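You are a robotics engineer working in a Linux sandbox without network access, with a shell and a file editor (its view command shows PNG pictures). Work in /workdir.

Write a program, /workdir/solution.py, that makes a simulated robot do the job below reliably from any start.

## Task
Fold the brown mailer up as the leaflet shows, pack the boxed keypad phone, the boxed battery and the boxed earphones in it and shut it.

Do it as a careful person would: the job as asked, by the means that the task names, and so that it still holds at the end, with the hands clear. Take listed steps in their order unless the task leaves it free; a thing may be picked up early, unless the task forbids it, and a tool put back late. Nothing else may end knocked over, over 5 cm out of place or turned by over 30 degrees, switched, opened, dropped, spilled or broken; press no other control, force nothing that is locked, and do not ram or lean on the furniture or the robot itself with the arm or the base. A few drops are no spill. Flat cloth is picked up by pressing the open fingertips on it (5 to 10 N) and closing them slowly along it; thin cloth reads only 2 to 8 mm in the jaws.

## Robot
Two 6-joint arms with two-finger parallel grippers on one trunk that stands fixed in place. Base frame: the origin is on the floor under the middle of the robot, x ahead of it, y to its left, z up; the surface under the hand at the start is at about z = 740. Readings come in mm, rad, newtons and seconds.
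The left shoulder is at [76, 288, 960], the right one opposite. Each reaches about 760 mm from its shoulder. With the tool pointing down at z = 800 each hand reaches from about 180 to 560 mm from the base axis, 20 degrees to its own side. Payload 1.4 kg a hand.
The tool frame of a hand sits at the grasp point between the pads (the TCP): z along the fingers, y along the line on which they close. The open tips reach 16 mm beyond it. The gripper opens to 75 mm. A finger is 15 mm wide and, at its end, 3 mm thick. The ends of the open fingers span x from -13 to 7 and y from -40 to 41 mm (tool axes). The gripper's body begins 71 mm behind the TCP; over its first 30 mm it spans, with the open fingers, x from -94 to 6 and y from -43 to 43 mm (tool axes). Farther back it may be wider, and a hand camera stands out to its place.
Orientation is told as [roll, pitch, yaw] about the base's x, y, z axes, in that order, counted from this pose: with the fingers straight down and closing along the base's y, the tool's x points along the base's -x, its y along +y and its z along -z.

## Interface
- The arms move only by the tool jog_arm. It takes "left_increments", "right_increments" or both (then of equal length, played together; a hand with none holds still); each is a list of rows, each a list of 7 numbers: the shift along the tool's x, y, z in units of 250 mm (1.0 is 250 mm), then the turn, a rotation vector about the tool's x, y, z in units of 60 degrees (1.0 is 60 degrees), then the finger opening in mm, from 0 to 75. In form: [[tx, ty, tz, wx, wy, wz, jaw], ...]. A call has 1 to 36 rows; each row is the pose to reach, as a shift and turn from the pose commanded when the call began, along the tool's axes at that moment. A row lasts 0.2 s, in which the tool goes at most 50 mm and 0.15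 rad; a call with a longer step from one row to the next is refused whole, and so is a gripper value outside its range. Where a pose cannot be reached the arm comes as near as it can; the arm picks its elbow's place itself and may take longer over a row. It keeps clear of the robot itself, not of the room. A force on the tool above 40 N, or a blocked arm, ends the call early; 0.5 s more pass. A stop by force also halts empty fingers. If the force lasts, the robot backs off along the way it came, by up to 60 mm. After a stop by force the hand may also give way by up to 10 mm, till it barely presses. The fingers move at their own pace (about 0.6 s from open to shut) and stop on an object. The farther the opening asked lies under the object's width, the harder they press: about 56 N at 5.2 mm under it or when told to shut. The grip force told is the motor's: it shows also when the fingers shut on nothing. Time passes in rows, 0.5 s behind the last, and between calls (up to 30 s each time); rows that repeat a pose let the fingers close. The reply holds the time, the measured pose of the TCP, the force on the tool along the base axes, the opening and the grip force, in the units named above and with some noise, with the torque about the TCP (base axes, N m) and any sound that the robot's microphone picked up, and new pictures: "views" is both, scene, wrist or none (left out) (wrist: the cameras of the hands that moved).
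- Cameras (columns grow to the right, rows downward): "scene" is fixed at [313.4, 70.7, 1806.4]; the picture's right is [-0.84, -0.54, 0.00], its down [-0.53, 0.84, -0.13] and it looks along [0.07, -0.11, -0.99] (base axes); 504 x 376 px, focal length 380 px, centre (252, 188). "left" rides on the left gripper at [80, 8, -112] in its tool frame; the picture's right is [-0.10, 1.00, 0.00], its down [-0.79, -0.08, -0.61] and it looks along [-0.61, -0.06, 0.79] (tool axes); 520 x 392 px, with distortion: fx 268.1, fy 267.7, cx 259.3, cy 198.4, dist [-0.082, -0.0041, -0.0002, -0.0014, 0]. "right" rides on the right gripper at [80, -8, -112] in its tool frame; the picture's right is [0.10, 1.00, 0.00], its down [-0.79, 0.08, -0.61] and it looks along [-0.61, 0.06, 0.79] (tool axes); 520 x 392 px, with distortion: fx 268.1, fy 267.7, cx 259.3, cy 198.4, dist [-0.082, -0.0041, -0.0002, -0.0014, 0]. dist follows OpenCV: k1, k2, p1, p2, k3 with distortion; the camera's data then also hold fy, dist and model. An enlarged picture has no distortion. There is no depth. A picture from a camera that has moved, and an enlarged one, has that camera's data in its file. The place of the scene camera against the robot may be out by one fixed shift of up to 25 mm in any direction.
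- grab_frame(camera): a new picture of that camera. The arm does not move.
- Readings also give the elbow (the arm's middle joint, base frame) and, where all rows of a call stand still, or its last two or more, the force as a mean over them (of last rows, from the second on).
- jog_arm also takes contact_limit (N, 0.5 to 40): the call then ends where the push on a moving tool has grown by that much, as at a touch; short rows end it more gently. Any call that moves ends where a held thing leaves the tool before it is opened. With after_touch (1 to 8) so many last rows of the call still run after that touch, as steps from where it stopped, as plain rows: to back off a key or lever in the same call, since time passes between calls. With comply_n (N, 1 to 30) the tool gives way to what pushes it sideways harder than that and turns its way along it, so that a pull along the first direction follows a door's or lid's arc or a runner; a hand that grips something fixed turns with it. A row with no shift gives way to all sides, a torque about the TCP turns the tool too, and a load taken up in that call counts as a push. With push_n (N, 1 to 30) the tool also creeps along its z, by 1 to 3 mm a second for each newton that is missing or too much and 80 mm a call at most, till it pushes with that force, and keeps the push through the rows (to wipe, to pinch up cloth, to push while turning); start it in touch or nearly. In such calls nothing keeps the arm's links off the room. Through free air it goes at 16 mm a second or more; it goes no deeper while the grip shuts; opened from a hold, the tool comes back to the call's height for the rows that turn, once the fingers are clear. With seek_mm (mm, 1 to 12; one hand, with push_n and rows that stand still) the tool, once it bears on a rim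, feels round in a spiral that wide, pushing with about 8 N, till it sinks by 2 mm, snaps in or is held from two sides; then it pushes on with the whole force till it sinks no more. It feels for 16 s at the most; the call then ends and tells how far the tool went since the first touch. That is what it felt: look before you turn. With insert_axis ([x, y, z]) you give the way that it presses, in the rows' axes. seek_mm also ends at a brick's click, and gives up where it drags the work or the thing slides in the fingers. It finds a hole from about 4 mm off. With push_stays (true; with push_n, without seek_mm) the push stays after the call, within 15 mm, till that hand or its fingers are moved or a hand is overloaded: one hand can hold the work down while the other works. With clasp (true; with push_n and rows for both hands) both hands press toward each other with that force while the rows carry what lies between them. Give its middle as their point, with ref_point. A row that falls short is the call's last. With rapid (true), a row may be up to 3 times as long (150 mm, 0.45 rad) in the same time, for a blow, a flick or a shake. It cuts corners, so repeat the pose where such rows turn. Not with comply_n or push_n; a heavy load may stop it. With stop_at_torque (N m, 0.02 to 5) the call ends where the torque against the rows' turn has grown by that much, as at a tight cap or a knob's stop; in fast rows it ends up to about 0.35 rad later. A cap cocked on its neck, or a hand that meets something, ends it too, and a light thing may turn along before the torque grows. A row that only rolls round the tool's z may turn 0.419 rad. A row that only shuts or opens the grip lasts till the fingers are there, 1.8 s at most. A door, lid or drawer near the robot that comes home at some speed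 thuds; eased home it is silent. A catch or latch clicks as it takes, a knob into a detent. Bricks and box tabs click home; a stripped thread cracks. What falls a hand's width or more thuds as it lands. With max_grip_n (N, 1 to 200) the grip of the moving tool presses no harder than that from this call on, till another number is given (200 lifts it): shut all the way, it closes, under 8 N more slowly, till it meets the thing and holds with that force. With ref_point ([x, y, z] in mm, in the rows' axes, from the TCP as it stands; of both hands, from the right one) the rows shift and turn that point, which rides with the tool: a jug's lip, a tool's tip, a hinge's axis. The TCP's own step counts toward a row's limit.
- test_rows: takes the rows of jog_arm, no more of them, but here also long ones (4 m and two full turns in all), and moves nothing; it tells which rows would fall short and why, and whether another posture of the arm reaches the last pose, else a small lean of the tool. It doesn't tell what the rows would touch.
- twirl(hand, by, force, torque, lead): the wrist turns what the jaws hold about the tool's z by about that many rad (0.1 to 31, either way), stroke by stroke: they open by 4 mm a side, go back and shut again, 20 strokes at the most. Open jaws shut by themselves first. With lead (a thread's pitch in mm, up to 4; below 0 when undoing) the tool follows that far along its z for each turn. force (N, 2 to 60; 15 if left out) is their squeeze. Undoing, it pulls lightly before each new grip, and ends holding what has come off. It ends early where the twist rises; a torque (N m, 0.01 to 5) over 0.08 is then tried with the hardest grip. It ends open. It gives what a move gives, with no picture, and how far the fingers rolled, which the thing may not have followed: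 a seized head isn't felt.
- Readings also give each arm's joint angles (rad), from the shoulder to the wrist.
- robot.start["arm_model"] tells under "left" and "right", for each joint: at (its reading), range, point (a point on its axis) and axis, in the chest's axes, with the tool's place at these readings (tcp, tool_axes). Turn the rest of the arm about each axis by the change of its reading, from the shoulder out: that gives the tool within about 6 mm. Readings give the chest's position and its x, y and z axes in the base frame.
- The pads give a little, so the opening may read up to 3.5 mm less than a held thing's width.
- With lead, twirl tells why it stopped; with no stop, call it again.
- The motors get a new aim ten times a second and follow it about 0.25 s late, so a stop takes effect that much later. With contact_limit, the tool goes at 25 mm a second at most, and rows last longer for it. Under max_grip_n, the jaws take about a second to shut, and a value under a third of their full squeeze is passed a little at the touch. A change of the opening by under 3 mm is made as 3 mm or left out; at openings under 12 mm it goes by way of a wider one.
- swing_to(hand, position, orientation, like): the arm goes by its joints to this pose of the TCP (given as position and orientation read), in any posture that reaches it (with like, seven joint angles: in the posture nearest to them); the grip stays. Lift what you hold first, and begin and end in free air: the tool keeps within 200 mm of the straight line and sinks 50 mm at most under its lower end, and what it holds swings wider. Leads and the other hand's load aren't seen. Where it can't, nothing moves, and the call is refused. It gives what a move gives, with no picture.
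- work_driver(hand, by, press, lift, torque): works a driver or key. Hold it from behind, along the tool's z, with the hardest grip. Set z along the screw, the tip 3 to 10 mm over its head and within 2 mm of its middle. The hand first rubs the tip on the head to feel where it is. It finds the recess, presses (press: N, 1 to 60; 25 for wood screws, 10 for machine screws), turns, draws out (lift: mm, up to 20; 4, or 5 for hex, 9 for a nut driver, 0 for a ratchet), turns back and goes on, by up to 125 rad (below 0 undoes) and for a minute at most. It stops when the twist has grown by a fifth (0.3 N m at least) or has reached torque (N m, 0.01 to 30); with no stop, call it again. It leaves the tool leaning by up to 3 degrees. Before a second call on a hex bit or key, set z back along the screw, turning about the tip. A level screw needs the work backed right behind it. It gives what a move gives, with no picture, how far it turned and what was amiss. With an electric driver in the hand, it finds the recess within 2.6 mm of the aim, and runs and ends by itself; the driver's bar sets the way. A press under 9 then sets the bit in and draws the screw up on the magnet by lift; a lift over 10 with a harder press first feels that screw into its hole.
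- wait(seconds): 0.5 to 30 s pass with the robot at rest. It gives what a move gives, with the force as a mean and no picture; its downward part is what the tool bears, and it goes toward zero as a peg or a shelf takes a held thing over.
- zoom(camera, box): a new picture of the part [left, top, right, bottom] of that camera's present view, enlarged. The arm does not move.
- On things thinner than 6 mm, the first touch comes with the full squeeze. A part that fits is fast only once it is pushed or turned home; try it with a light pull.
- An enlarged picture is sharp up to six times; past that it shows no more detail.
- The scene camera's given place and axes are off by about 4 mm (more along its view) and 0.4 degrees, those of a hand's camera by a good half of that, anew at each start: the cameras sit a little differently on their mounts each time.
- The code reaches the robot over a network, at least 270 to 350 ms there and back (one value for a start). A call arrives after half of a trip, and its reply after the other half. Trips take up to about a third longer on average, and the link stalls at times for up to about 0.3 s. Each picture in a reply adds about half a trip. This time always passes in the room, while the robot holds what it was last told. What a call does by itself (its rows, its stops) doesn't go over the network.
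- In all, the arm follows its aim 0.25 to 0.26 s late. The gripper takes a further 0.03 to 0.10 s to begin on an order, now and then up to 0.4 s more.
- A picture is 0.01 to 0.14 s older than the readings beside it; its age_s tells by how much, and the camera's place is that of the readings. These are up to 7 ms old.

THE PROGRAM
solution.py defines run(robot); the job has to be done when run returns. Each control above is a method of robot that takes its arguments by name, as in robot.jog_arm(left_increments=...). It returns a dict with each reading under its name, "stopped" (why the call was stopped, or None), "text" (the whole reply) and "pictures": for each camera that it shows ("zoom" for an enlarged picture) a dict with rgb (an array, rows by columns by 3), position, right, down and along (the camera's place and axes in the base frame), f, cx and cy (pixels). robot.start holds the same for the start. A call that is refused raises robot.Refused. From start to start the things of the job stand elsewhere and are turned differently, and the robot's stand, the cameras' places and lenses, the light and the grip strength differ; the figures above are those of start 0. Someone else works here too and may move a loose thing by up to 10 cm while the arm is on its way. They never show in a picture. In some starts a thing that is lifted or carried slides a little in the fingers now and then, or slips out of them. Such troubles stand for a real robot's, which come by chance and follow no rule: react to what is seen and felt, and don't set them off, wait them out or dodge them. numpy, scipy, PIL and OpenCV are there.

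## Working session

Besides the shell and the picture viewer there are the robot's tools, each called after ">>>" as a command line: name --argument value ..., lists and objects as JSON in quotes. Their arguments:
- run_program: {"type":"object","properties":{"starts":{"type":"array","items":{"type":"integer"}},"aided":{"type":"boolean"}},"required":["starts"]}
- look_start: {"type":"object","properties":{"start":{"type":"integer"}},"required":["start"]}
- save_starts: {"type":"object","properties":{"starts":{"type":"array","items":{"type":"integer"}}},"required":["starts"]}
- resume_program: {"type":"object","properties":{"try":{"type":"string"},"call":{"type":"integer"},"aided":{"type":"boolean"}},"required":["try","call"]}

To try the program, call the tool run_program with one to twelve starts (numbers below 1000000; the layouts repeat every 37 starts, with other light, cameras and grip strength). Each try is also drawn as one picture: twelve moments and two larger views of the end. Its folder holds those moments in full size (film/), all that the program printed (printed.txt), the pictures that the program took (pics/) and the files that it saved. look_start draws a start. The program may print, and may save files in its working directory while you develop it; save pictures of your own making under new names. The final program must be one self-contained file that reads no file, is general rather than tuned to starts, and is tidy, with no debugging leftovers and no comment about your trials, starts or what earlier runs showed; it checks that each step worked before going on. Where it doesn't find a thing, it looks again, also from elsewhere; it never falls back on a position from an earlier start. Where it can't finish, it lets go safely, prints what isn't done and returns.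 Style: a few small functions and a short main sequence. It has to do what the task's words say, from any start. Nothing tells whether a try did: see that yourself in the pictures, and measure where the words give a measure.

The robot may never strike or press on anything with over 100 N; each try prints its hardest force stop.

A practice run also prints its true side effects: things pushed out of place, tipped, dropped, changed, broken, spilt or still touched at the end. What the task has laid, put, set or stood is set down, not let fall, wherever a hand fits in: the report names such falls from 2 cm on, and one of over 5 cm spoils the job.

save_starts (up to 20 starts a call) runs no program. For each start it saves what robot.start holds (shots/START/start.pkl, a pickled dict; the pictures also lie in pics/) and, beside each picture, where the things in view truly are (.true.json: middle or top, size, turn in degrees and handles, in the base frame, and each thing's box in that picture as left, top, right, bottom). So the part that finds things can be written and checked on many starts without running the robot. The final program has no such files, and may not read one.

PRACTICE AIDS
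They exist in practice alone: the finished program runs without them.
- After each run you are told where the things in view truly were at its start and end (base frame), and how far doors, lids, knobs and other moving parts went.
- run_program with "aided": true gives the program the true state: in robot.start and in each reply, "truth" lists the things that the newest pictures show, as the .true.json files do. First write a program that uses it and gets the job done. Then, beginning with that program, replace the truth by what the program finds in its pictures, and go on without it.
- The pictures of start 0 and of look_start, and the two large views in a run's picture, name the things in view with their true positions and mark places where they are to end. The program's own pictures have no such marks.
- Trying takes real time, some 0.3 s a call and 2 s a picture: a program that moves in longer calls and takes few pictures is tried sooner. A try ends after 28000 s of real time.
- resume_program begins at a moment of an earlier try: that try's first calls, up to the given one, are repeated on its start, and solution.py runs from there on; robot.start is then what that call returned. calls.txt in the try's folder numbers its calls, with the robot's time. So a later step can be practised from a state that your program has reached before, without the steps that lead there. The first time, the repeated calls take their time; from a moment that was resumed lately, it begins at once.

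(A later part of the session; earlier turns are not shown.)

```bash
cd /workdir; cat src/a_kin.py src/b_arm.py src/c_box.py
```

```text
"""Fold a flat mailer into a box, pack three boxed goods in it and shut it."""
import re
from dataclasses import dataclass, replace
from itertools import chain, product

import cv2
import numpy as np
from scipy.ndimage import map_coordinates
from scipy.spatial.transform import Rotation

TABLE = 740.0
LEFT, RIGHT = 1, -1
NAME = {LEFT: "left", RIGHT: "right"}
UP = np.array([0.0, 0.0, 1.0])


class Failed(Exception):
    """A step did not work and cannot be put right."""


def unit(v):
    return np.asarray(v, float) / np.linalg.norm(v)


def rot(vector):
    return Rotation.from_rotvec(vector).as_matrix()


def rotvec(matrix):
    return Rotation.from_matrix(matrix).as_rotvec()


def yaw(degrees):
    return rot(UP * np.radians(degrees))


def sincos(degrees):
    return np.sin(np.radians(degrees)), np.cos(np.radians(degrees))


def axes(aim, lens):
    """Tool axes: fingers along `aim`, the hand's camera on the side of `lens`."""
    z = unit(aim)
    y = unit(np.cross(z, lens))
    return np.c_[np.cross(y, z), y, z]


# ---------------------------------------------------------------- arm kinematics

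LOW = np.array([-2.583, -1.536, 0.035, -1.536, 0.035, -2.059])
HIGH = np.array([3.019, 2.059, 3.054, 1.536, 3.107, 2.059])
STIFFNESS = np.array([80, 80, 80, 10, 10, 10]) * 1e3        # N mm per rad


def forward(side, q):
    """Tool place, tool axes, and a point on and the direction of each joint's axis."""
    points = np.array([[60, 300, 919], [80, 300, 960], [80, 300, 1224], [20, 300, 1469],
                       [20, 300, 1543], [20, 300, 1543], [64, 133.7, 1543]]) * [1, side, 1]
    hinges = np.array([[0, 0, -side], [0, 1, 0], [0, 1, 0], [0, 1, 0], [-side, 0, 0], [0, 1, 0.0]])
    R, p = np.eye(3), np.zeros(3)
    for i, turn in enumerate(rot(hinges * q[:, None])):
        place = R @ points[i] + p
        hinges[i] = R @ hinges[i]
        R = R @ turn
        p, points[i] = place - R @ points[i], place
    return R @ points[6] + p, R @ [[1, 0, 0], [0, 0, -side], [0, side, 0]], points[:6], hinges


def inverse(side, p, R):
    """Joint angles for a tool pose, and how far (rad) they stay from the arm's limits."""
    wrist = p - R @ [44, 0, 166.3] - [60, 300 * side, 960]
    bearing = np.arctan2(wrist[1], wrist[0])
    x, _, z = (rot(-bearing * UP) @ R).T
    pitch = (np.arctan2(z[0], z[2]) + 0.5) % (2 * np.pi) - 0.5
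    q5 = np.arccos(np.clip(-side * z[1], -1, 1))
    x = rot([side * q5, 0, 0]) @ rot([0, -pitch, 0]) @ x
    out = np.hypot(*wrist[:2]) - 20 - 74 * np.sin(pitch)
    rise = wrist[2] - 74 * np.cos(pitch)
    stretch = (out ** 2 + rise ** 2 - 264 ** 2 - 252.24 ** 2) / (2 * 264 * 252.24)
    bend = np.arccos(np.clip(stretch, -1, 1))
    q2 = np.arctan2(out, rise) - np.arctan2(252.24 * np.sin(bend), 264 + 252.24 * np.cos(bend))
    q3 = bend + np.arctan2(60, 245)
    q = np.array([-side * bearing, q2, q3, pitch - q2 - q3, q5, np.arctan2(-x[2], x[0])])
    return q, min(*(q - LOW), *(HIGH - q), 2 * (0.97 - stretch))


# ---------------------------------------------------------------- moving the arms

TIP = (1.0, 0.0, 16.0)                                       # between the fingertips, tool axes
CORNERS = np.array([(80, 0, -121), (-80, 32, -72), (-80, -32, -72), (-44, 0, -166)])     # camera, body and wrist of a hand


@dataclass
class Aim:
    """The tool's point `tip` is at `point` and presses there with `force` and `torque`."""
    point: np.ndarray
    R: np.ndarray
    jaw: float
    tip: tuple = TIP
    force: np.ndarray = (0.0, 0.0, 0.0)
    torque: np.ndarray = (0.0, 0.0, 0.0)

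    def place(self, tip):
        return self.point + self.R @ np.subtract(tip, self.tip)

    def toward(self, other, share):
        start = self.place(other.tip)
        return replace(other, point=start + share * (other.point - start),
                       R=rot(share * rotvec(other.R @ self.R.T)) @ self.R,
                       force=self.force + share * np.subtract(other.force, self.force),
                       torque=self.torque + share * np.subtract(other.torque, self.torque))


def from_trunk(points):
    """How far points of the room stay from the robot's stand."""
    x, y, z = points.T
    return np.linalg.norm(np.maximum([x - 163, abs(y) - 440, z - 875], 0), axis=0)


def within_reach(side, aim):
    """The aim, its fingers tipped away from the shoulder as far as the arm needs to reach it."""
    axis = unit(np.cross(aim.R[:, 2], aim.point - [60, 300 * side, 960]))
    for tilt in np.radians(range(0, 25, 2)):
        tipped = replace(aim, R=rot(tilt * axis) @ aim.R)
        if inverse(side, tipped.place((0, 0, 0)), tipped.R)[1] > 0.07:
            return tipped
    return aim


class Arm:
    """One arm. `error` holds its joints' offsets (6), a shift (3) and its camera's seat (6)."""

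    def __init__(self, side, reply):
        self.side, self.name, self.error = side, NAME[side], np.zeros(15)
        self.aim, self.extra = None, np.zeros(3)
        self.read(reply, True)

    def read(self, reply, halted=False):
        R = Rotation.from_euler("xyz", reply[self.name + "_orientation"]).as_matrix() * [-1, 1, -1]
        pose = np.array(reply[self.name + "_position"], float), R
        self.q = inverse(self.side, *pose)[0]
        self.width, self.squeeze = reply[self.name + "_grip_width"], reply[self.name + "_grip_force"]
        if halted:
            self.command, self.aim = pose, self.here()

    def pose(self):
        p, R, _, _ = forward(self.side, self.q + self.error[:6])
        return p + self.error[6:9], R

    def here(self):
        p, R = self.pose()
        return Aim(p + R @ TIP, R, self.aim.jaw if self.aim else 75)

    def tip(self):
        p, R = self.pose()
        return p + R @ self.aim.tip

    def force(self):
        """What the tip presses with, from how far the soft joints lag their command."""
        p, R, points, hinges = forward(self.side, self.q + self.error[:6])
        weight = 1 / np.array([350, 600, 600, 80, 60, 60])
        levers = np.cross(hinges, p + R @ self.aim.tip - points)
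        torque = STIFFNESS * (inverse(self.side, *self.command)[0] - self.q)
        return np.linalg.lstsq(levers * weight[:, None], torque * weight, rcond=None)[0]

    def force_for(self, shift):
        """The force that would shift the tip by this much."""
        p, R, points, hinges = forward(self.side, self.q + self.error[:6])
        levers = np.cross(hinges, p + R @ self.aim.tip - points)
        return np.linalg.solve(levers.T / STIFFNESS @ levers, shift)

    def joints_for(self, aim):
        """The joint command under which the soft arm settles at the aim, tipped as far as it must be to clear the stand."""
        aim = within_reach(self.side, replace(aim, point=aim.point - self.error[6:9]))
        for _ in range(16):
            q, _ = inverse(self.side, aim.place((0, 0, 0)), aim.R)
            p, R, points, hinges = forward(self.side, q)
            load = np.cross(hinges, p + R @ aim.tip - points) @ aim.force + hinges @ aim.torque
            q = np.clip(q - self.error[:6] + load / STIFFNESS, LOW + 0.01, HIGH - 0.01)
            p, R, _, _ = forward(self.side, q)
            if from_trunk(p + CORNERS @ R.T).min() > 34:
                break
            aim = replace(aim, R=rot(np.radians([0, 1, 0])) @ aim.R)
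        return q


def gap(a, b, shift, turn):
    """How many steps of the given sizes lie between two poses."""
    return int(np.ceil(max(np.linalg.norm(a[0] - b[0]) / shift, np.linalg.norm(rotvec(a[1] @ b[1].T)) / turn, 1)))


class Arms:
    def __init__(self, robot):
        self.robot, self.reply, self.clicks = robot, robot.start, 0
        self.arm = {side: Arm(side, robot.start) for side in NAME}

    def __getitem__(self, side):
        return self.arm[side]

    def rows(self, ways, step):
        """Tool pose, jaw width and number of the aim ahead, row by row; the hands reach their n-th aims together."""
        rows = {side: [(*self[side].command, 0, 0)] for side in ways}
        for n in range(max(map(len, ways.values()))):
            legs = {side: (self[side].aim, way[min(n, len(way) - 1)]) for side, way in ways.items()}
            parts = max(max(gap((a.place(b.tip), a.R), (b.point, b.R), step, 0.125),
                            int(np.ceil(np.linalg.norm(np.subtract(a.force, b.force)) / 2.5))) for a, b in legs.values())
            for share in np.arange(1, parts + 1) / parts:
                ends = {side: forward(side, self[side].joints_for(a.toward(b, share)))[:2] for side, (a, b) in legs.items()}
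                count = max(gap(rows[side][-1], ends[side], 48, 0.145) for side in ways)
                for side, (p, R) in ends.items():
                    p0, R0, _, _ = rows[side][-1]
                    rows[side] += [(p0 + (p - p0) * k, rot(rotvec(R @ R0.T) * k) @ R0, legs[side][1].jaw, n)
                                   for k in np.arange(1, count + 1) / count]
            for side in ways:
                self[side].aim = legs[side][1]
        return {side: path[1:] for side, path in rows.items()}

    def move(self, ways, step=40, views="none", carrying=False, **options):
        """Move the hands through lists of aims, `step` mm a row. False if the move was stopped.
        Card that yields between the fingers is no reason to stop, unless something is being carried."""
        rows = self.rows(ways, step)
        lead = next(iter(rows.values()))
        for first in range(0, len(lead), 36):
            increments = {}
            for side, path in rows.items():
                p0, R0 = self[side].command
                increments[NAME[side] + "_increments"] = [np.r_[R0.T @ (p - p0) / 250, rotvec(R0.T @ R) / np.radians(60), jaw].tolist()
                                                          for p, R, jaw, _ in path[first:first + 36]]
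            self.reply = self.robot.jog_arm(views=views if first + 36 >= len(lead) else "none", **increments, **options)
            for side, path in rows.items():
                self[side].command = path[:first + 36][-1][:2]
            stopped, short = self.reply["stopped"], "out of reach" in self.reply["text"]
            self.clicks += str(self.reply.get("heard")).count("click")
            aims = {side: [self[side].aim] for side in NAME}
            for side in NAME:
                self[side].read(self.reply, stopped or short and side in ways)
            yielded = re.search(r"row (\d+).*left the tool", stopped or "")
            if yielded and not carrying:
                n = lead[min(first + int(yielded[1]), len(lead)) - 1][3]
                holding = {side: way for side, way in aims.items() if side not in ways}
                return ((not holding or self.move(holding, step)) and
                        self.move({side: way[min(n, len(way) - 1):] for side, way in ways.items()}, step, views, **options))
            if stopped or short:
                return False
        return True


# ---------------------------------------------------------------- the mailer
# Its frame: origin under the middle of the floor, x toward the lid, y to the left.
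# A panel is (name, side); its points are given as they lie in the flat blank, for the left side.

CARD = 3.0
CREASES = {                                 # name: (parent, a point of the crease, way to the free edge)
    "front": ("floor", (-59, 0), (-1, 0)), "back": ("floor", (59, 0), (1, 0)),
    "lid": ("back", (122.1, 0), (1, 0)), "tuck": ("lid", (236.6, 0), (1, 0)),
    "front ear": ("front", (0, 95), (0, 1)), "back ear": ("back", (0, 95), (0, 1)),
    "outer": ("floor", (0, 98.2), (0, 1)), "rim": ("outer", (0, 161.3), (0, 1)),
    "inner": ("rim", (0, 168.1), (0, 1)), "wing": ("lid", (0, 87), (0, 1))}
MIDDLE = {                                  # left halves of the outlines
    "floor": [(-59, 98.2), (59, 98.2)],
    "front": [(-111, 0.1), (-114, 8), (-122, 11), (-122, 95), (-59, 95)],
    "back": [(59, 95), (122.1, 95)],
    "lid": [(122.1, 87.8), (236.6, 87.8)],
    "tuck": [(236.6, 82.3), (272, 82.3), (283, 79), (290, 73), (293, 64)]}
SIDED = {
    "front ear": [(-62, 95), (-119.5, 95), (-119, 122.7), (-104, 149.5), (-62, 149.5)],
    "back ear": [(62, 95), (62, 149.5), (104, 149.5), (119, 122.7), (119.5, 95)],
    "outer": [(-60.5, 98.2), (-60.5, 161.3), (60.5, 161.3), (60.5, 98.2)],
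    "rim": [(-56.4, 161.3), (-56.4, 168.1), (56.4, 168.1), (56.4, 161.3)],
    "inner": [(-56.2, 168.1), (-53.5, 229), (-43, 229), (-41, 231), (-21, 231), (-19, 229),
              (19, 229), (21, 231), (41, 231), (43, 229), (53.5, 229), (56.2, 168.1)],
    "wing": [(123, 87), (125, 95), (131, 106), (145, 122.3), (158.5, 132.3), (172.6, 140.7), (211, 140.7), (229.7, 87)]}
OUTLINES = {(name, 0): np.array(half + [(x, -y) for x, y in half[::-1]]) for name, half in MIDDLE.items()}
OUTLINES.update({(name, side): np.array(points)[::side] * [1, side] for name, points in SIDED.items() for side in NAME})


class Mailer:
    """Where the mailer stands and how far (degrees) each crease is folded."""

    def __init__(self, x, y, heading):
        self.place, self.heading = np.array([x, y, TABLE]), heading
        self.angle = {panel: 0.0 for panel in OUTLINES if panel[0] != "floor"}

    def folded(self, angles):
        """The mailer as it would be with some creases at other angles."""
        other = Mailer(*self.place[:2], self.heading)
        other.angle = {**self.angle, **angles}
        return other

    def room(self, points):
        """Where points of the mailer's frame are in the room."""
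        return self.place + points @ yaw(self.heading).T

    def frame(self, name, side=0):
        """Turn and shift that take a panel from the flat blank to its place in the mailer's frame."""
        if name == "floor":
            return np.eye(3), np.zeros(3)
        parent, (x, y), (dx, dy) = CREASES[name]
        side *= name in SIDED
        R, p = self.frame(parent, side)
        pivot = np.array([x, y * side, CARD / 2])
        turn = rot(np.radians(self.angle[name, side]) * np.array([dy * side, -dx, 0.0]))
        return R @ turn, p + R @ (pivot - turn @ pivot)

    def aim(self, side, point, lean=(0, 0), twist=0, jaw=0, force=(0, 0, 0), tip=TIP, on="floor", roll=0):
        """An aim for a hand, told as for the left one. Point and force ride on the panel `on`;
        the hand is twisted about the upright, its fingers lean toward x and y, and it rolls about y (degrees)."""
        mirror, world = np.array([1, side, 1]), yaw(self.heading)
        R, p = self.frame(on, side)
        tool = rot(np.radians([0, roll, 0])) @ rot(np.radians([lean[1] * side, -lean[0], 0])) @ yaw(twist * side) * [-1, 1, -1]
        return Aim(self.place + world @ (R @ (point * mirror) + p), world @ tool, jaw,
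                   tuple(tip * mirror), world @ R @ (force * mirror))

    def local(self, side, point, on="floor"):
        """A point of the room in the terms of `aim`."""
        R, p = self.frame(on, side)
        return R.T @ (yaw(-self.heading) @ (point - self.place) - p) * [1, side, 1]
```

```bash
cd /workdir; cat src/d_see.py
```

```text
# ---------------------------------------------------------------- seeing

PANELS = list(OUTLINES)
FOLDS = PANELS[1:]
PATTERN = np.full((600, 600), -1, np.int8)                   # the flat blank, 1 px a mm: which panel is where
for number, outline in enumerate(OUTLINES.values()):
    cv2.fillPoly(PATTERN, [np.int32((outline + 300) * 16)], number, shift=4)


def border(outline, step=4):
    """Points along the sides of an outline, and the way out of it at each."""
    area = cv2.contourArea(np.float32(outline), True)
    points, ways = [], []
    for a, b in zip(outline, np.roll(outline, -1, 0)):
        along = unit(b - a)
        for s in np.arange(2.5, np.linalg.norm(b - a) - 2, step):
            points.append([*(a + s * along), CARD / 2])
            ways.append(np.sign(area) * np.array([along[1], -along[0], 0]))
    return np.array(points), np.array(ways)


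BORDERS = [border(outline) for outline in OUTLINES.values()]
OUTLINE = np.concatenate([points for points, _ in BORDERS])


class View:
    """A picture. R and p are its camera's axes and place as now believed."""

    def __init__(self, picture, arm=None):
        self.lens, self.arm = picture, arm
        self.R, self.p = np.c_[picture["right"], picture["down"], picture["along"]], np.array(picture["position"])
        self.told = self.R, self.p
        if arm:
            self.q = arm.q
            p, R, _, _ = forward(arm.side, arm.q)
            self.told = R.T @ self.R, R.T @ (self.p - p)
        self.rgb = cv2.GaussianBlur(np.float32(picture["rgb"]), (0, 0), 0.8) + 4
        red, blue = self.rgb[..., 0], self.rgb[..., 2]
        self.warmth, self.brown = np.log(red / blue), red - 0.85 * blue

    def pose(self, error):
        """The camera's axes and place, given the errors of its mount."""
        R, p = self.told
        R, p = rot(error[-3:]) @ R, p + error[-6:-3]
        if self.arm:
            place, tool, _, _ = forward(self.arm.side, self.q + error[:6])
            R, p = tool @ R, tool @ p + place + error[6:9]
        return R, p

    def project(self, points):
        """Rows and columns at which points of the room show."""
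        lens = self.lens
        x, y, z = np.moveaxis((points - self.p) @ self.R, -1, 0)
        x, y = x / np.maximum(z, 1e-3), y / np.maximum(z, 1e-3)
        k1, k2, p1, p2, _ = lens.get("dist", np.zeros(5))
        r = np.minimum(x * x + y * y, 2.5)
        gain = 1 + k1 * r + k2 * r * r
        column = (x * gain + 2 * p1 * x * y + p2 * (r + 2 * x * x)) * lens["f"] + lens["cx"] - 0.5
        row = (y * gain + 2 * p2 * x * y + p1 * (r + 2 * y * y)) * lens.get("fy", lens["f"]) + lens["cy"] - 0.5
        return row, column

    def ground(self, pixels, height):
        """Where the lines of sight through these pixels (column, row) come down to a height over the table."""
        lens = self.lens
        inner = np.array([[lens["f"], 0, lens["cx"] - 0.5], [0, lens.get("fy", lens["f"]), lens["cy"] - 0.5], [0, 0, 1]])
        flat = cv2.undistortPoints(np.float32(pixels), inner, np.float32(lens.get("dist", np.zeros(5))))[:, 0]
        rays = np.c_[flat, np.ones(len(flat))] @ self.R.T
        return np.float32(self.p[:2] + rays[:, :2] * (TABLE + height - self.p[2]) / np.minimum(rays[:, 2:], -0.05))

    def tints(self):
        """How much warmer, greener and lighter than the table top each pixel is."""
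        red, green, blue = np.moveaxis(np.log(self.rgb), -1, 0)
        tints = [red - blue, green - (red + blue) / 2, (red + green + blue) / 3]
        seen = np.array([self.sample(tint, GRID[70:230:2, 100:350:2]).ravel() for tint in tints]).T
        seen = seen[seen[:, 2] > np.nanpercentile(seen[:, 2], 90) - 0.9]
        table = np.median(seen[seen[:, 0] < np.percentile(seen[:, 0], 5) + 0.13], 0)
        return [tint - value for tint, value in zip(tints, table)]

    def sample(self, image, points):
        return map_coordinates(image, self.project(points), order=1, cval=np.nan)

    def edges(self, points, ways, reach):
        """How many `ways` (a pixel each) from each point the card ends and the table begins, else nan."""
        steps = np.arange(-reach - 4, reach + 4.1, 0.5)
        line = points[:, None] + steps[:, None] * ways[:, None]
        brown, warmth = self.sample(self.brown, line), self.sample(self.warmth, line)
        drop = brown[:, 4:-12] - brown[:, 12:-4]
        inside, beyond = warmth[:, 2:-14], np.minimum(warmth[:, 16:], warmth[:, 12:-4])
        drop[~((inside > 0.25) & (inside - beyond > 0.42) & (drop > 0.4 * brown[:, 2:-14]))] = 0
        best = np.argmax(drop * (1 - 0.3 * abs(steps[8:-8]) / reach), 1)
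        near = best[:, None] + np.arange(3, 14)
        slope = np.maximum(np.take_along_axis(brown, near - 1, 1) - np.take_along_axis(brown, near + 1, 1), 0) ** 2
        found = (slope * steps[near]).sum(1) / (slope.sum(1) + 1e-9)
        return np.where(drop.max(1) > 8, found, np.nan)


def silhouette(box, view):
    """Points of the room where the mailer should end in a view, a pixel's way outward there, and their panels."""
    world = yaw(box.heading)
    frames = [(world @ R, world @ p + box.place) for R, p in (box.frame(*panel) for panel in PANELS)]
    parts = []
    for number, ((R, p), (flat, out)) in enumerate(zip(frames, BORDERS)):
        points, out = flat @ R.T + p, out @ R.T
        facing = (view.p - points[0]) @ R[:, 2]
        points = points + np.sign(facing) * R[:, 2] * CARD / 2
        rays = points - view.p
        far = np.linalg.norm(rays, axis=1, keepdims=True)
        ways = np.cross(np.cross(out, R[:, 2]), rays)
        ways *= np.sign((ways * out).sum(1, keepdims=True)) * far / np.linalg.norm(ways, axis=1, keepdims=True) / view.lens["f"]
        keep = abs(facing) > 0.12 * far[:, 0]
        parts.append((points[keep], ways[keep], np.full(keep.sum(), number)))
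    points, ways, owners = map(np.concatenate, zip(*parts))
    size = np.linalg.norm(ways, axis=1, keepdims=True)
    free = np.ones(len(points), bool)
    for number, (R, p) in enumerate(frames):
        eye = R.T @ (view.p - p)
        for margin in (3.5, 7):
            rays = (points + ways * np.maximum(margin / size, margin) - view.p) @ R
            depth = (CARD / 2 - eye[2]) / (rays[:, 2] + 1e-9)
            x, y = np.clip(eye[:2] + depth[:, None] * rays[:, :2] + 300.5, 0, 599).astype(int).T
            free &= (PATTERN[y, x] != number) | (depth < 0) | (owners == number)
    return points[free], ways[free], owners[free]


def covered(box, view):
    """The pixels of a view that the mailer would cover."""
    mask = np.zeros(view.brown.shape, np.uint8)
    for panel, (flat, _) in zip(PANELS, BORDERS):
        R, p = box.frame(*panel)
        rows, columns = view.project(box.room(flat[::2] @ R.T + p))
        cv2.fillPoly(mask, [np.int32(np.clip(np.c_[columns, rows], -2000, 2000))], 1)
    return mask > 0


def likeness(box, view):
    """For each pixel, from -1 to 1, how much it looks like the card that shows where the mailer is believed to be."""
    card = np.median(np.r_[0.45, view.warmth[covered(box, view) & (view.warmth > 0.25)]])
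    return np.interp(view.warmth - card, [-0.55, -0.3, -0.16, -0.07, 0.15, 0.25], [-1, -0.1, -0.2, 1, 1, -0.5])


GRID = np.stack(np.meshgrid(np.arange(-100, 1100, 4.0), np.arange(-900, 900, 4.0), [TABLE], indexing="ij"), -1)[:, :, 0]


def find_blank(view):
    """Place and heading at which a flat blank stands out best from the table in a view."""
    warmth = np.float32(np.clip(np.nan_to_num(view.sample(view.warmth, GRID)), -0.3, 0.7))
    around = np.stack(np.meshgrid(*[np.arange(-80, 81) * 4.0] * 2, [0], indexing="ij"), -1)[:, :, 0]
    best = (-np.inf,)
    for heading in range(-180, 180, 3):
        x, y, _ = np.moveaxis(np.clip(around @ yaw(heading) + 300.5, 0, 599).astype(int), -1, 0)
        card = np.uint8(PATTERN[y, x] >= 0)
        inner, outer = card - cv2.erode(card, np.ones((15, 15))), cv2.dilate(card, np.ones((11, 11))) - card
        kernel = card / card.sum() + inner / inner.sum() - 2.0 * outer / outer.sum()
        score = cv2.filter2D(warmth, -1, np.float32(kernel))[60:220, 100:350]
        i, j = np.unravel_index(score.argmax(), score.shape)
        best = max(best, (score[i, j], *GRID[i + 60, j + 100, :2], heading))
    return best[1:]


CELLS = GRID[::2, ::2]


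def match(image, headings, stamp, allowed=True):
    """Heading and place at which a stamp, a function of x and y, fits an image of the CELLS best."""
    around = np.stack(np.meshgrid(*[np.arange(-78, 79) * 8.0] * 2, [0], indexing="ij"), -1)[:, :, 0]
    best = (-np.inf,)
    for heading in headings:
        kernel = np.float32(stamp(*np.moveaxis(around @ yaw(heading), -1, 0)[:2]))
        score = np.where(allowed, cv2.filter2D(np.float32(image), -1, kernel, borderType=cv2.BORDER_CONSTANT), -np.inf)
        best = max(best, (score.max(), heading, score.argmax()))
    return best[1], CELLS.reshape(-1, 3)[best[2]]


def papery(warm, green, light):
    return (warm > 0.12) & (warm < 0.55) & (light + 2 * warm > 0.45) & (light > -0.1)


class Table:
    """The table top and the foot of the leaflet on its far half: rectangles of known size, laid over a view."""
    HALF = np.array([375, 500])

    def __init__(self, view):
        def foot(x, y):
            return np.where((abs(x - 20) < 20) & (abs(y) < 210), 1, -1 * ((abs(x + 5) < 25) & (abs(y) < 240)))
        warm, green, light = (view.sample(tint, CELLS) for tint in view.tints())
        bare = (warm < 0.15) & (light > -0.7)
        self.heading, self.middle = match(bare - 0.1 * (warm >= 0.15), range(-90, 90),
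                                          lambda x, y: (abs(x) < self.HALF[0]) & (abs(y) < self.HALF[1]))
        far_half = (abs((CELLS - self.middle) @ yaw(self.heading) - [130, 0, 0]) < [130, 290, 1]).all(-1)
        self.leaflet = match(1.0 * papery(warm, green, light) - bare * (warm < 0.12),
                             self.heading + np.arange(-30, 31, 2), foot, far_half)

    def margins(self, points):
        """How far points lie from the long edges and from the ends."""
        return self.HALF - abs((points - self.middle) @ yaw(self.heading))[..., :2]

    def from_leaflet(self, points):
        heading, place = self.leaflet
        return (abs((points - place) @ yaw(heading) - [96, 0, 0])[..., :2] - [96, 210]).max(-1)

    def inside(self, points):
        """How far points lie from the nearest edge and from the leaflet; below zero beyond them."""
        return np.minimum(self.margins(points).min(-1), self.from_leaflet(points))

    def site(self, x, heading=0):
        """A place for the mailer x mm ahead of the robot, moved off the nearer end and onto the table as far as need be."""
        place, inward = np.array([x, np.clip(0.4 * self.middle[1], -10, 20), TABLE]), yaw(self.heading)[:, 0]
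        lack, way = max(75 + 20 * abs(inward[1]) - self.margins(place)[0], 0), inward * [1, 2.5, 0]
        return Mailer(*(place + lack * way / (way @ inward))[:2], heading)


@dataclass
class Good:
    """A boxed good, the test of its colour, and where it was last seen."""
    name: str
    size: tuple
    coloured: callable
    place: np.ndarray = None
    heading: float = 0.0

    def spot(self, view, table, height=0, slack=14):
        """Look for the good in a view, lying at a height over the table. True if a patch has its colour and size."""
        mask, found = np.uint8(self.coloured(*view.tints())), []
        joined = [cv2.morphologyEx(mask, cv2.MORPH_CLOSE, np.ones((size, size))) for size in (5, 15, 45)]
        for contour in chain(*(cv2.findContours(patches, cv2.RETR_EXTERNAL, cv2.CHAIN_APPROX_SIMPLE)[0] for patches in joined)):
            hull = cv2.convexHull(contour)
            if cv2.contourArea(hull) < 100:
                continue
            foot, top = (cv2.convexHull(view.ground(hull, height + up)) for up in (0, self.size[2]))
            area, shared = cv2.intersectConvexConvex(foot, top)
            if area > 500:
                (x, y), sides, heading = cv2.minAreaRect(shared)
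                misfit = abs(np.sort(sides)[::-1] - self.size[:2]).max() + 40 * (1 - area / np.prod(sides))
                if table.inside(np.array([x, y, 0])) > -10:
                    found.append((misfit, x, y, heading + 90 * (sides[0] < sides[1])))
        misfit, x, y, heading = min(found, default=(np.inf, 0, 0, 0))
        if misfit < slack:
            self.place, self.heading = np.array([x, y, TABLE + height]), heading
        return misfit < slack


def goods():
    return [Good("phone", (124, 54, 19), papery),
            Good("battery", (68, 44, 16), lambda warm, green, light: warm + 0.35 * np.minimum(light + 0.3, 0) > 0.92),
            Good("earphones", (72, 46, 17), lambda warm, green, light: (green < -0.17) & (warm < 0.4))]


def carries(fold, panel):
    """Whether a panel moves when a crease is folded."""
    while panel[0] != "floor" and panel != fold:
        parent = CREASES[panel[0]][0]
        panel = parent, panel[1] * (parent in SIDED)
    return panel == fold


CARRIES = np.array([[carries(fold, panel) for fold in FOLDS] for panel in PANELS])
POSE, ANGLES, JITTER = np.arange(3), 3 + np.arange(len(FOLDS)), np.arange(-6, 0)
MOUNT = {"left": ANGLES[-1] + 1 + np.arange(15), "right": ANGLES[-1] + 16 + np.arange(15), "scene": np.arange(-12, -6)}
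ARM_SPREAD = [0.03, 0.02, 0.02, 0.07, 0.04, 0.04, 8, 8, 4, 2, 2, 2, 0.006, 0.006, 0.006]


class Sight:
    """One filter for all that pictures tell: the mailer's place and creases, and the errors of arms and cameras."""

    def __init__(self, arms, box):
        self.arms, self.box = arms, box
        spread = np.r_[25, 25, 3, np.zeros(len(FOLDS)), ARM_SPREAD, ARM_SPREAD, 15, 15, 15, 0.008, 0.008, 0.008, np.zeros(6)]
        self.state, self.doubt = np.zeros(len(spread)), np.diag(spread ** 2)

    def unsettle(self, index, spread):
        """Forget what was known of these parts of the state."""
        self.doubt[index, :] = self.doubt[:, index] = 0
        self.doubt[index, index] = np.square(spread)

    def gather(self):
        box = self.box
        return np.r_[box.place[:2], box.heading, [box.angle[fold] for fold in FOLDS], self.state[ANGLES[-1] + 1:-6], np.zeros(6)]

    def adopt(self, state, view=None):
        self.state = state
        self.box.place[:2], self.box.heading = state[:2], state[2]
        self.box.angle.update(zip(FOLDS, state[ANGLES]))
        for arm in self.arms.arm.values():
            arm.error = state[MOUNT[arm.name]]
        if view:
            R, p = view.pose(state[self.mount(view)])
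            view.R, view.p = rot(state[-3:]) @ R, p + state[-6:-3]

    def mount(self, view):
        return MOUNT[view.arm.name if view.arm else "scene"]

    def slopes(self, view, points, ways, owners):
        """How many pixels each edge point moves outward as each part of the state grows."""
        box, normal = self.box, ways / (ways ** 2).sum(1, keepdims=True)
        J = np.zeros((len(points), len(self.state)))
        J[:, :2], J[:, 2] = normal[:, :2], np.cross(points - box.place, normal)[:, 2] * np.pi / 180
        for n, (name, side) in enumerate(FOLDS):
            (R, p), (_, (x, y), (dx, dy)) = box.frame(name, side), CREASES[name]
            pivot = box.place + yaw(box.heading) @ (R @ [x, y * side, CARD / 2] + p)
            axis = yaw(box.heading) @ R @ [dy * side, -dx, 0]
            J[:, ANGLES[n]] = CARRIES[owners, n] * (np.cross(points - pivot, normal) @ axis) * np.pi / 180
        J[:, JITTER] = -np.c_[normal, np.cross(points - view.p, normal)]
        error = self.state[self.mount(view)]
        R0, p0 = view.pose(error)
        for index, nudge in zip(self.mount(view), np.eye(len(error)) * 1e-4):
            R, p = view.pose(error + nudge)
            J[:, index] = J[:, JITTER] @ np.r_[p - p0, rotvec(R @ R0.T)] / 1e-4
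        return J

    def search(self, views, folds, strides=(12, 12, 6, 6, 3)):
        """Learn from views after the mailer may have shifted and these creases may stand anywhere in their ranges."""
        self.unsettle(POSE, [15, 15, 6])
        angles = ANGLES[[FOLDS.index(fold) for fold in folds]]
        self.unsettle(angles, 8)
        state, expected, doubt = self.gather(), self.gather()[angles], self.doubt.copy()
        for view in views:
            self.adopt(state, view)
        cards = [likeness(self.box, view) for view in views]

        def score(state):
            self.adopt(state)
            agreement = sum(card[covered(self.box, view)].sum() for card, view in zip(cards, views))
            return agreement - 3 * np.minimum(abs(state[angles] - expected), 20).sum()
        moves = np.eye(len(state))
        for size in strides:
            for index, (low, high) in zip(angles, folds.values()):
                state = max((state + (angle - state[index]) * moves[index] for angle in np.arange(low, high + 1, 3.0)), key=score)
            for move in moves[POSE] * [[size], [size], [min(size / 2, 8)]]:
                state = max((state + steps * move for steps in (0, -1, 1, -2, 2)), key=score)
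        self.adopt(state)
        for reach in (14, 6):
            self.doubt = doubt.copy()
            self.state[ANGLES[-1] + 1:] = state[ANGLES[-1] + 1:]
            seen = sum(self.fit(view, reach) for view in views)
        return seen

    def fit(self, view, widest=45):
        """Learn from a view. Gives how many edge points agree with the mailer as it is then believed."""
        self.unsettle(JITTER, np.repeat([0.6, 0.003], 3))
        prior = self.gather()
        self.adopt(prior, view)
        reach, doubt = None, self.doubt
        for _ in range(12):
            points, ways, owners = silhouette(self.box, view)
            J = self.slopes(view, points, ways, owners)
            if reach is None:
                reach = min(2.5 * np.sqrt(np.percentile(((J @ doubt) * J).sum(1), 80)), widest)
            reach = max(int(reach), 3)
            miss = view.edges(points, ways, reach)
            J, miss = J[np.isfinite(miss)], miss[np.isfinite(miss)]
            target, left = miss + J @ (self.state - prior), miss
            for _ in range(4):
                scale = max(reach / 5, 0.8)
                weight = 1 / (1 + (left / scale) ** 2) ** 2 / scale ** 2
                doubt = np.linalg.solve(np.eye(len(prior)) + self.doubt @ (J.T * weight) @ J, self.doubt)
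                change = doubt @ J.T @ (weight * target)
                left = target - J @ change
            self.adopt(prior + change, view)
            if reach == 3 and np.linalg.norm(left - miss) <= 0.15 * np.sqrt(len(miss)):
                break
            reach *= 0.7
        self.doubt = (doubt + doubt.T) / 2
        return int((abs(left) < 1).sum())
```

```bash
cd /workdir; cat src/e_job.py src/j_main.py
```

```text
# ---------------------------------------------------------------- the work place

class Job:
    """The robot's arms and sight, and the mailer."""

    def __init__(self, robot):
        self.robot, self.arms = robot, Arms(robot)
        self.scene = View(robot.start["pictures"]["scene"])
        self.box = Mailer(*find_blank(self.scene))
        self.sight = Sight(self.arms, self.box)
        self.goods = goods()
        self.find_table(self.scene)

    def find_table(self, view):
        """Find the table, and on it the places for the flat blank, for pushing up the back and the front wall, and for the rest."""
        self.sight.adopt(self.sight.gather(), view)
        table = self.table = Table(view)
        x = next((x for x in range(400, 320, -5) if table.from_leaflet(table.site(x, 2).room(OUTLINE)).min() > 0), 320)
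        self.flat, self.middle, self.far, self.near = table.site(x, 2), table.site(max(x, 368), 2), table.site(462), table.site(422)

    def move(self, ways, step=40, steady=False, **options):
        for side in ways:
            self.arms[side].extra = self.arms[side].extra * steady
        if not self.arms.move(ways, step, **options):
            raise Failed("an arm met something unforeseen")

    def follow(self, ways, firm, step=9, most=12, slack=4):
        """Move in short steps; the `firm` hands make up for their lag, with up to `most` N, and stop where they cannot.
        True if they have arrived."""
        arms = self.arms
        last = {side: replace(arms[side].aim, force=arms[side].aim.force - arms[side].extra) for side in ways}
        for n in range(max(map(len, ways.values()))):
            goal = {side: way[min(n, len(way) - 1)] for side, way in ways.items()}
            parts = max(gap((last[side].place(aim.tip), last[side].R), (aim.point, aim.R), step, 0.25) for side, aim in goal.items())
            for share in np.arange(1, parts + 1) / parts:
                aims = {side: last[side].toward(aim, share) for side, aim in goal.items()}
                for _ in range(4):
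                    self.move({side: [replace(aim, force=aim.force + arms[side].extra)] for side, aim in aims.items()}, step / 2, steady=True)
                    lag = {side: aims[side].point - arms[side].tip() for side in firm}
                    for side in firm:
                        force = arms[side].aim.force + 0.8 * arms[side].force_for(lag[side])
                        arms[side].extra = force * min(1, most / np.linalg.norm(force)) - aims[side].force
                    if max(map(np.linalg.norm, lag.values())) < slack:
                        break
                behind = max(map(np.linalg.norm, lag.values()))
                if behind > 32:
                    raise Failed("a finger is caught")
                if behind > 4 * slack:
                    return False
            last = goal
        return behind < 1.5 * slack

    def views(self, ways):
        """Move the hands and take their cameras' pictures once they are at rest."""
        self.move({side: way + way[-1:] * 2 for side, way in ways.items()}, views="wrist")
        return [View(self.arms.reply["pictures"][NAME[side]], self.arms[side]) for side in ways]

    def measure(self, ways, folds):
        """Find the mailer, and the angles of these creases within their ranges, from the ends of the ways."""
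        if self.sight.search(self.views(ways), folds) < 40:
            raise Failed("the mailer is not where it was")

    def overview(self, middle, radius):
        """An enlarged view by the scene camera of the room around a point."""
        self.sight.adopt(self.sight.gather(), self.scene)
        rows, columns = self.scene.project(middle + radius * np.r_[np.eye(3)[:2], -np.eye(3)[:2]])
        height, width = self.scene.brown.shape
        half = np.hypot(rows[0] - rows[2], columns[0] - columns[2]) / 2 * np.array([width / height, 1])
        centre = np.array([columns.mean(), rows.mean()])
        box = np.clip([centre - half, centre + half], 0, [width, height]).ravel()
        view = View(self.robot.zoom(camera="scene", box=[int(edge) for edge in box])["pictures"]["zoom"])
        self.sight.adopt(self.sight.gather(), view)
        return view


def parked(side, height=160):
    return Aim(np.array([270, 330.0 * side, TABLE + height]), yaw(0) * [-1, 1, -1], 0)


LOOKOUTS = [((-60, 170, 120), (0, -15), 0), ((70, 140, 80), (10, -55), 10), ((30, 110, 80), (0, -68), 0),
            ((-50, 130, 150), (20, -10), 20), ((20, 130, 90), (40, -10), -90), ((40, 120, 90), (30, 0), 0)]


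def calibrate(job):
    """Learn the arms' errors by viewing the flat blank in many postures.
    The first view can mislead the filter, so each is tried as the first."""
    def learn(first):
        box.place[0], box.place[1], box.heading = found
        job.sight = Sight(job.arms, box)
        job.sight.fit(overall)
        return np.array([[job.sight.fit(view) for view in pair] for pair in views[first:] + views[:first]])
    box, around = job.box, job.table.site(400, 2)
    job.move({side: [parked(side, 200)] for side in NAME})
    overall = job.overview(box.place, 340)
    found = find_blank(overall)
    views = [job.views({side: [around.aim(side, *lookout)] for side in NAME}) for lookout in LOOKOUTS]
    views.append(job.views({side: [parked(side, 200)] for side in NAME}))
    seen = learn(max(range(len(views)), key=lambda first: learn(first).sum())); note('seen %s' % seen.T.tolist())
    if np.median(seen, 0).min() > 70 and job.sight.fit(job.overview(box.place, 340), 4) > 0.6 * job.sight.fit(overall, 4):
        return True
    job.sight = Sight(job.arms, box)
    job.sight.adopt(job.sight.gather())
    raise Failed("the mailer is not where it was")


PIVOT = np.array([50.0, 0, 0])                               # middle of the least circle around the blank
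SPOTS = np.array([(x, y, 0) for x in range(-105, 290, 20) for y in range(-210, 211, 20)
                  if (PATTERN[y + 286:y + 315, x + 286:x + 315] >= 0).mean() > 0.93])


def between(start, goal, share):
    """The blank on its way from one place to another."""
    heading = start.heading + share * ((goal.heading - start.heading + 180) % 360 - 180)
    a, b = start.room(PIVOT), goal.room(PIVOT)
    return Mailer(*(a + share * (b - a) - yaw(heading) @ PIVOT)[:2], heading)


def pins(job, stages, farthest):
    """Two spots far apart on the blank that the left and the right hand can follow through the stages."""
    paths = np.array([box.room(SPOTS) for box in stages])
    ease = {}
    for side in NAME:
        reach = np.linalg.norm(paths[..., :2] - [60, 300 * side], axis=2)
        ease[side] = np.min([reach - 240, farthest - reach, paths[..., 0] - 255, job.table.inside(paths) - 15], axis=(0, 1))
    apart = np.linalg.norm(SPOTS[:, None] - SPOTS, axis=2)
    aside = (paths[:, :, None, 1] - paths[:, None, :, 1]).min(0) - 180
    ease = np.minimum(np.minimum(ease[LEFT][:, None], ease[RIGHT]), aside)
    score = np.where(ease > 0, np.minimum(apart, 330) + np.minimum(ease, 30), 0)
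    left, right = np.unravel_index(score.argmax(), score.shape)
    return {LEFT: SPOTS[left], RIGHT: SPOTS[right]} if score.max() > 190 else None


def drag(job, stages, spots, twist=-60, press=8.5):
    """Two fingertips press on spots of the flat card and take it through the stages."""
    box, ways = job.box, {}
    for side, spot in spots.items():
        path = np.array([stage.room(np.array(spot)) for stage in stages]) + 4 * UP
        pulls = [(press * 0.42 + 0.2) * unit(step) for step in np.gradient(path, axis=0) + 1e-6]
        tool = Mailer(0, 0, 0).aim(side, (0, 0, 0), (10, -15), twist).R
        down = [(path[0] + 50 * UP, 0 * UP), (path[0] + 10 * UP, 0 * UP), (path[0], -UP), (path[0], -press * UP)]
        along = [(point, pull - press * UP) for point, pull in zip(path, pulls)]
        up = [(path[-1], -press * UP), (path[-1], -press * UP), (path[-1] + 5 * UP, 0 * UP), (path[-1] + 50 * UP, 0 * UP)]
        ways[side] = [Aim(point, tool, 0, TIP, force) for point, force in down + along + up]
    job.move({side: way[:2] for side, way in ways.items()})
    job.move({side: way[2:] for side, way in ways.items()}, 14)
    box.place, box.heading = stages[-1].place, stages[-1].heading


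def stroke(job, goal):
    """Drag the blank as far toward the goal as the hands can follow it in one go, if possible without stretching."""
    for farthest, share in product((500, 560, 610), (1, 0.7, 0.5, 0.35, 0.25, 0.15)):
        stages = [between(job.box, goal, part) for part in np.linspace(0, share, 9)]
        spots = pins(job, stages, farthest) if abs(stages[-1].heading - job.box.heading) < 70 else None
        if spots:
            return drag(job, stages, spots)
    raise Failed("the mailer lies out of reach")


def find_again(job):
    """Find the mailer anew, with the hands out of the way."""
    box = job.box
    job.move({side: [parked(side)] for side in NAME})
    view = job.overview(box.place, 380)
    if max(box.angle.values()) < 8:
        box.place[0], box.place[1], box.heading = find_blank(view)
        job.sight.unsettle(POSE, [5, 5, 2])
        seen = job.sight.fit(view)
    else:
        seen = job.sight.search([view], {}, (40, 40, 20, 12, 6, 3))
    note('found %d %s %.1f' % (seen, fmt(box.place[:2], 1), box.heading))
    if seen < 60:
        raise Failed("the mailer is not to be found")


def astray(box, goal, slack=1.0):
    return np.linalg.norm(goal.place - box.place) > 15 * slack or abs((goal.heading - box.heading + 180) % 360 - 180) > 5 * slack


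def nudge(job, goal):
    """Slide the mailer, which lies nearly right, by its side flaps or as near to them as the table reaches."""
    def spot(side):
        spots = [np.array([-25, y * side, 0]) for y in range(190, 29, -20)]
        return max(spots, key=lambda spot: min(job.table.inside(job.box.room(spot)), job.table.inside(goal.room(spot)), 15))
    over = 1 + min(0.2, 8 / np.linalg.norm(goal.place - job.box.place))
    drag(job, [between(job.box, goal, share) for share in np.linspace(0, over, 5)], {side: spot(side) for side in NAME}, -80)


def place_blank(job, goal):
    for _ in range(10):
        find_again(job)
        if not astray(job.box, goal, 2):
            return
        stroke(job, goal)
    raise Failed("the mailer does not slide to the work place")


# ---------------------------------------------------------------- the job

def lay_out(job):
    """Move the goods aside and slide the blank in front of the robot."""
    job.move({side: [parked(side)] for side in NAME})
    job.find_table(View(job.robot.grab_frame(camera="scene")["pictures"]["scene"]))
    clear_goods(job, [between(job.box, job.flat, share) for share in np.linspace(0, 1, 13)])
    place_blank(job, job.flat)
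    return True


def withdraw(job):
    """Wherever the hands are, open them, draw them out along their fingers and park them."""
    for side in NAME:
        arm = job.arms[side]
        opened = replace(arm.here(), jaw=min(arm.width + 25, 75) if arm.width > 0.8 else 0)
        y, limit = opened.point[1] * side, job.near.place[1] * side + 215
        out = replace(opened, point=opened.point + 130 * unit([0, -opened.R[1, 2], 0.2 - opened.R[2, 2]]))
        out.point[1] = side * min(out.point[1] * side, max(y, limit))
        wide = replace(out, point=np.array([min(out.point[0], 400), limit * side, TABLE + 170]))
        job.arms.move({side: [arm.here()] * 2 + [opened] * 4}, max_grip_n=200)
        for aim in (out, wide, parked(side)):
            job.arms.move({side: [aim]}, 25)


def achieve(job, step, *details):
    """Take a step, again and again, till it finds its work done. After trouble, back off and find the mailer anew."""
    troubled = False
    for _ in range(8):
        try:
            if troubled:
                withdraw(job)
                find_again(job)
                troubled = False
            if step(job, *details):
                return True
        except Exception as trouble:
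            print("Trouble:", trouble); note('TROUBLE %s' % why(trouble), LEFT, RIGHT)
            troubled = True
    return False


STEPS = [
    ("finding the mailer", calibrate),
    ("laying it out", lay_out),
    ("raising the back wall", raise_wall, BACK),
    ("raising the front wall", raise_wall, FRONT),
    ("folding the left ears", fold_ears, LEFT),
    ("folding the right ears", fold_ears, RIGHT),
    ("folding the left wall", fold_side, LEFT),
    ("folding the right wall", fold_side, RIGHT),
    ("packing the phone", pack, 0),
    ("packing the battery", pack, 1),
    ("packing the earphones", pack, 2),
    ("folding the tuck flap", fold_tuck),
    ("folding the left wing", fold_wing, LEFT),
    ("folding the right wing", fold_wing, RIGHT),
    ("shutting the lid", shut)]


def run(robot):
    job = Job(robot)
    for number, (_, *step) in enumerate(STEPS):
        if not achieve(job, *step):
            withdraw(job)
            print("Not done:", ", ".join(name for name, *_ in STEPS[number:]))
            return
    print("The mailer is packed and shut.")
```

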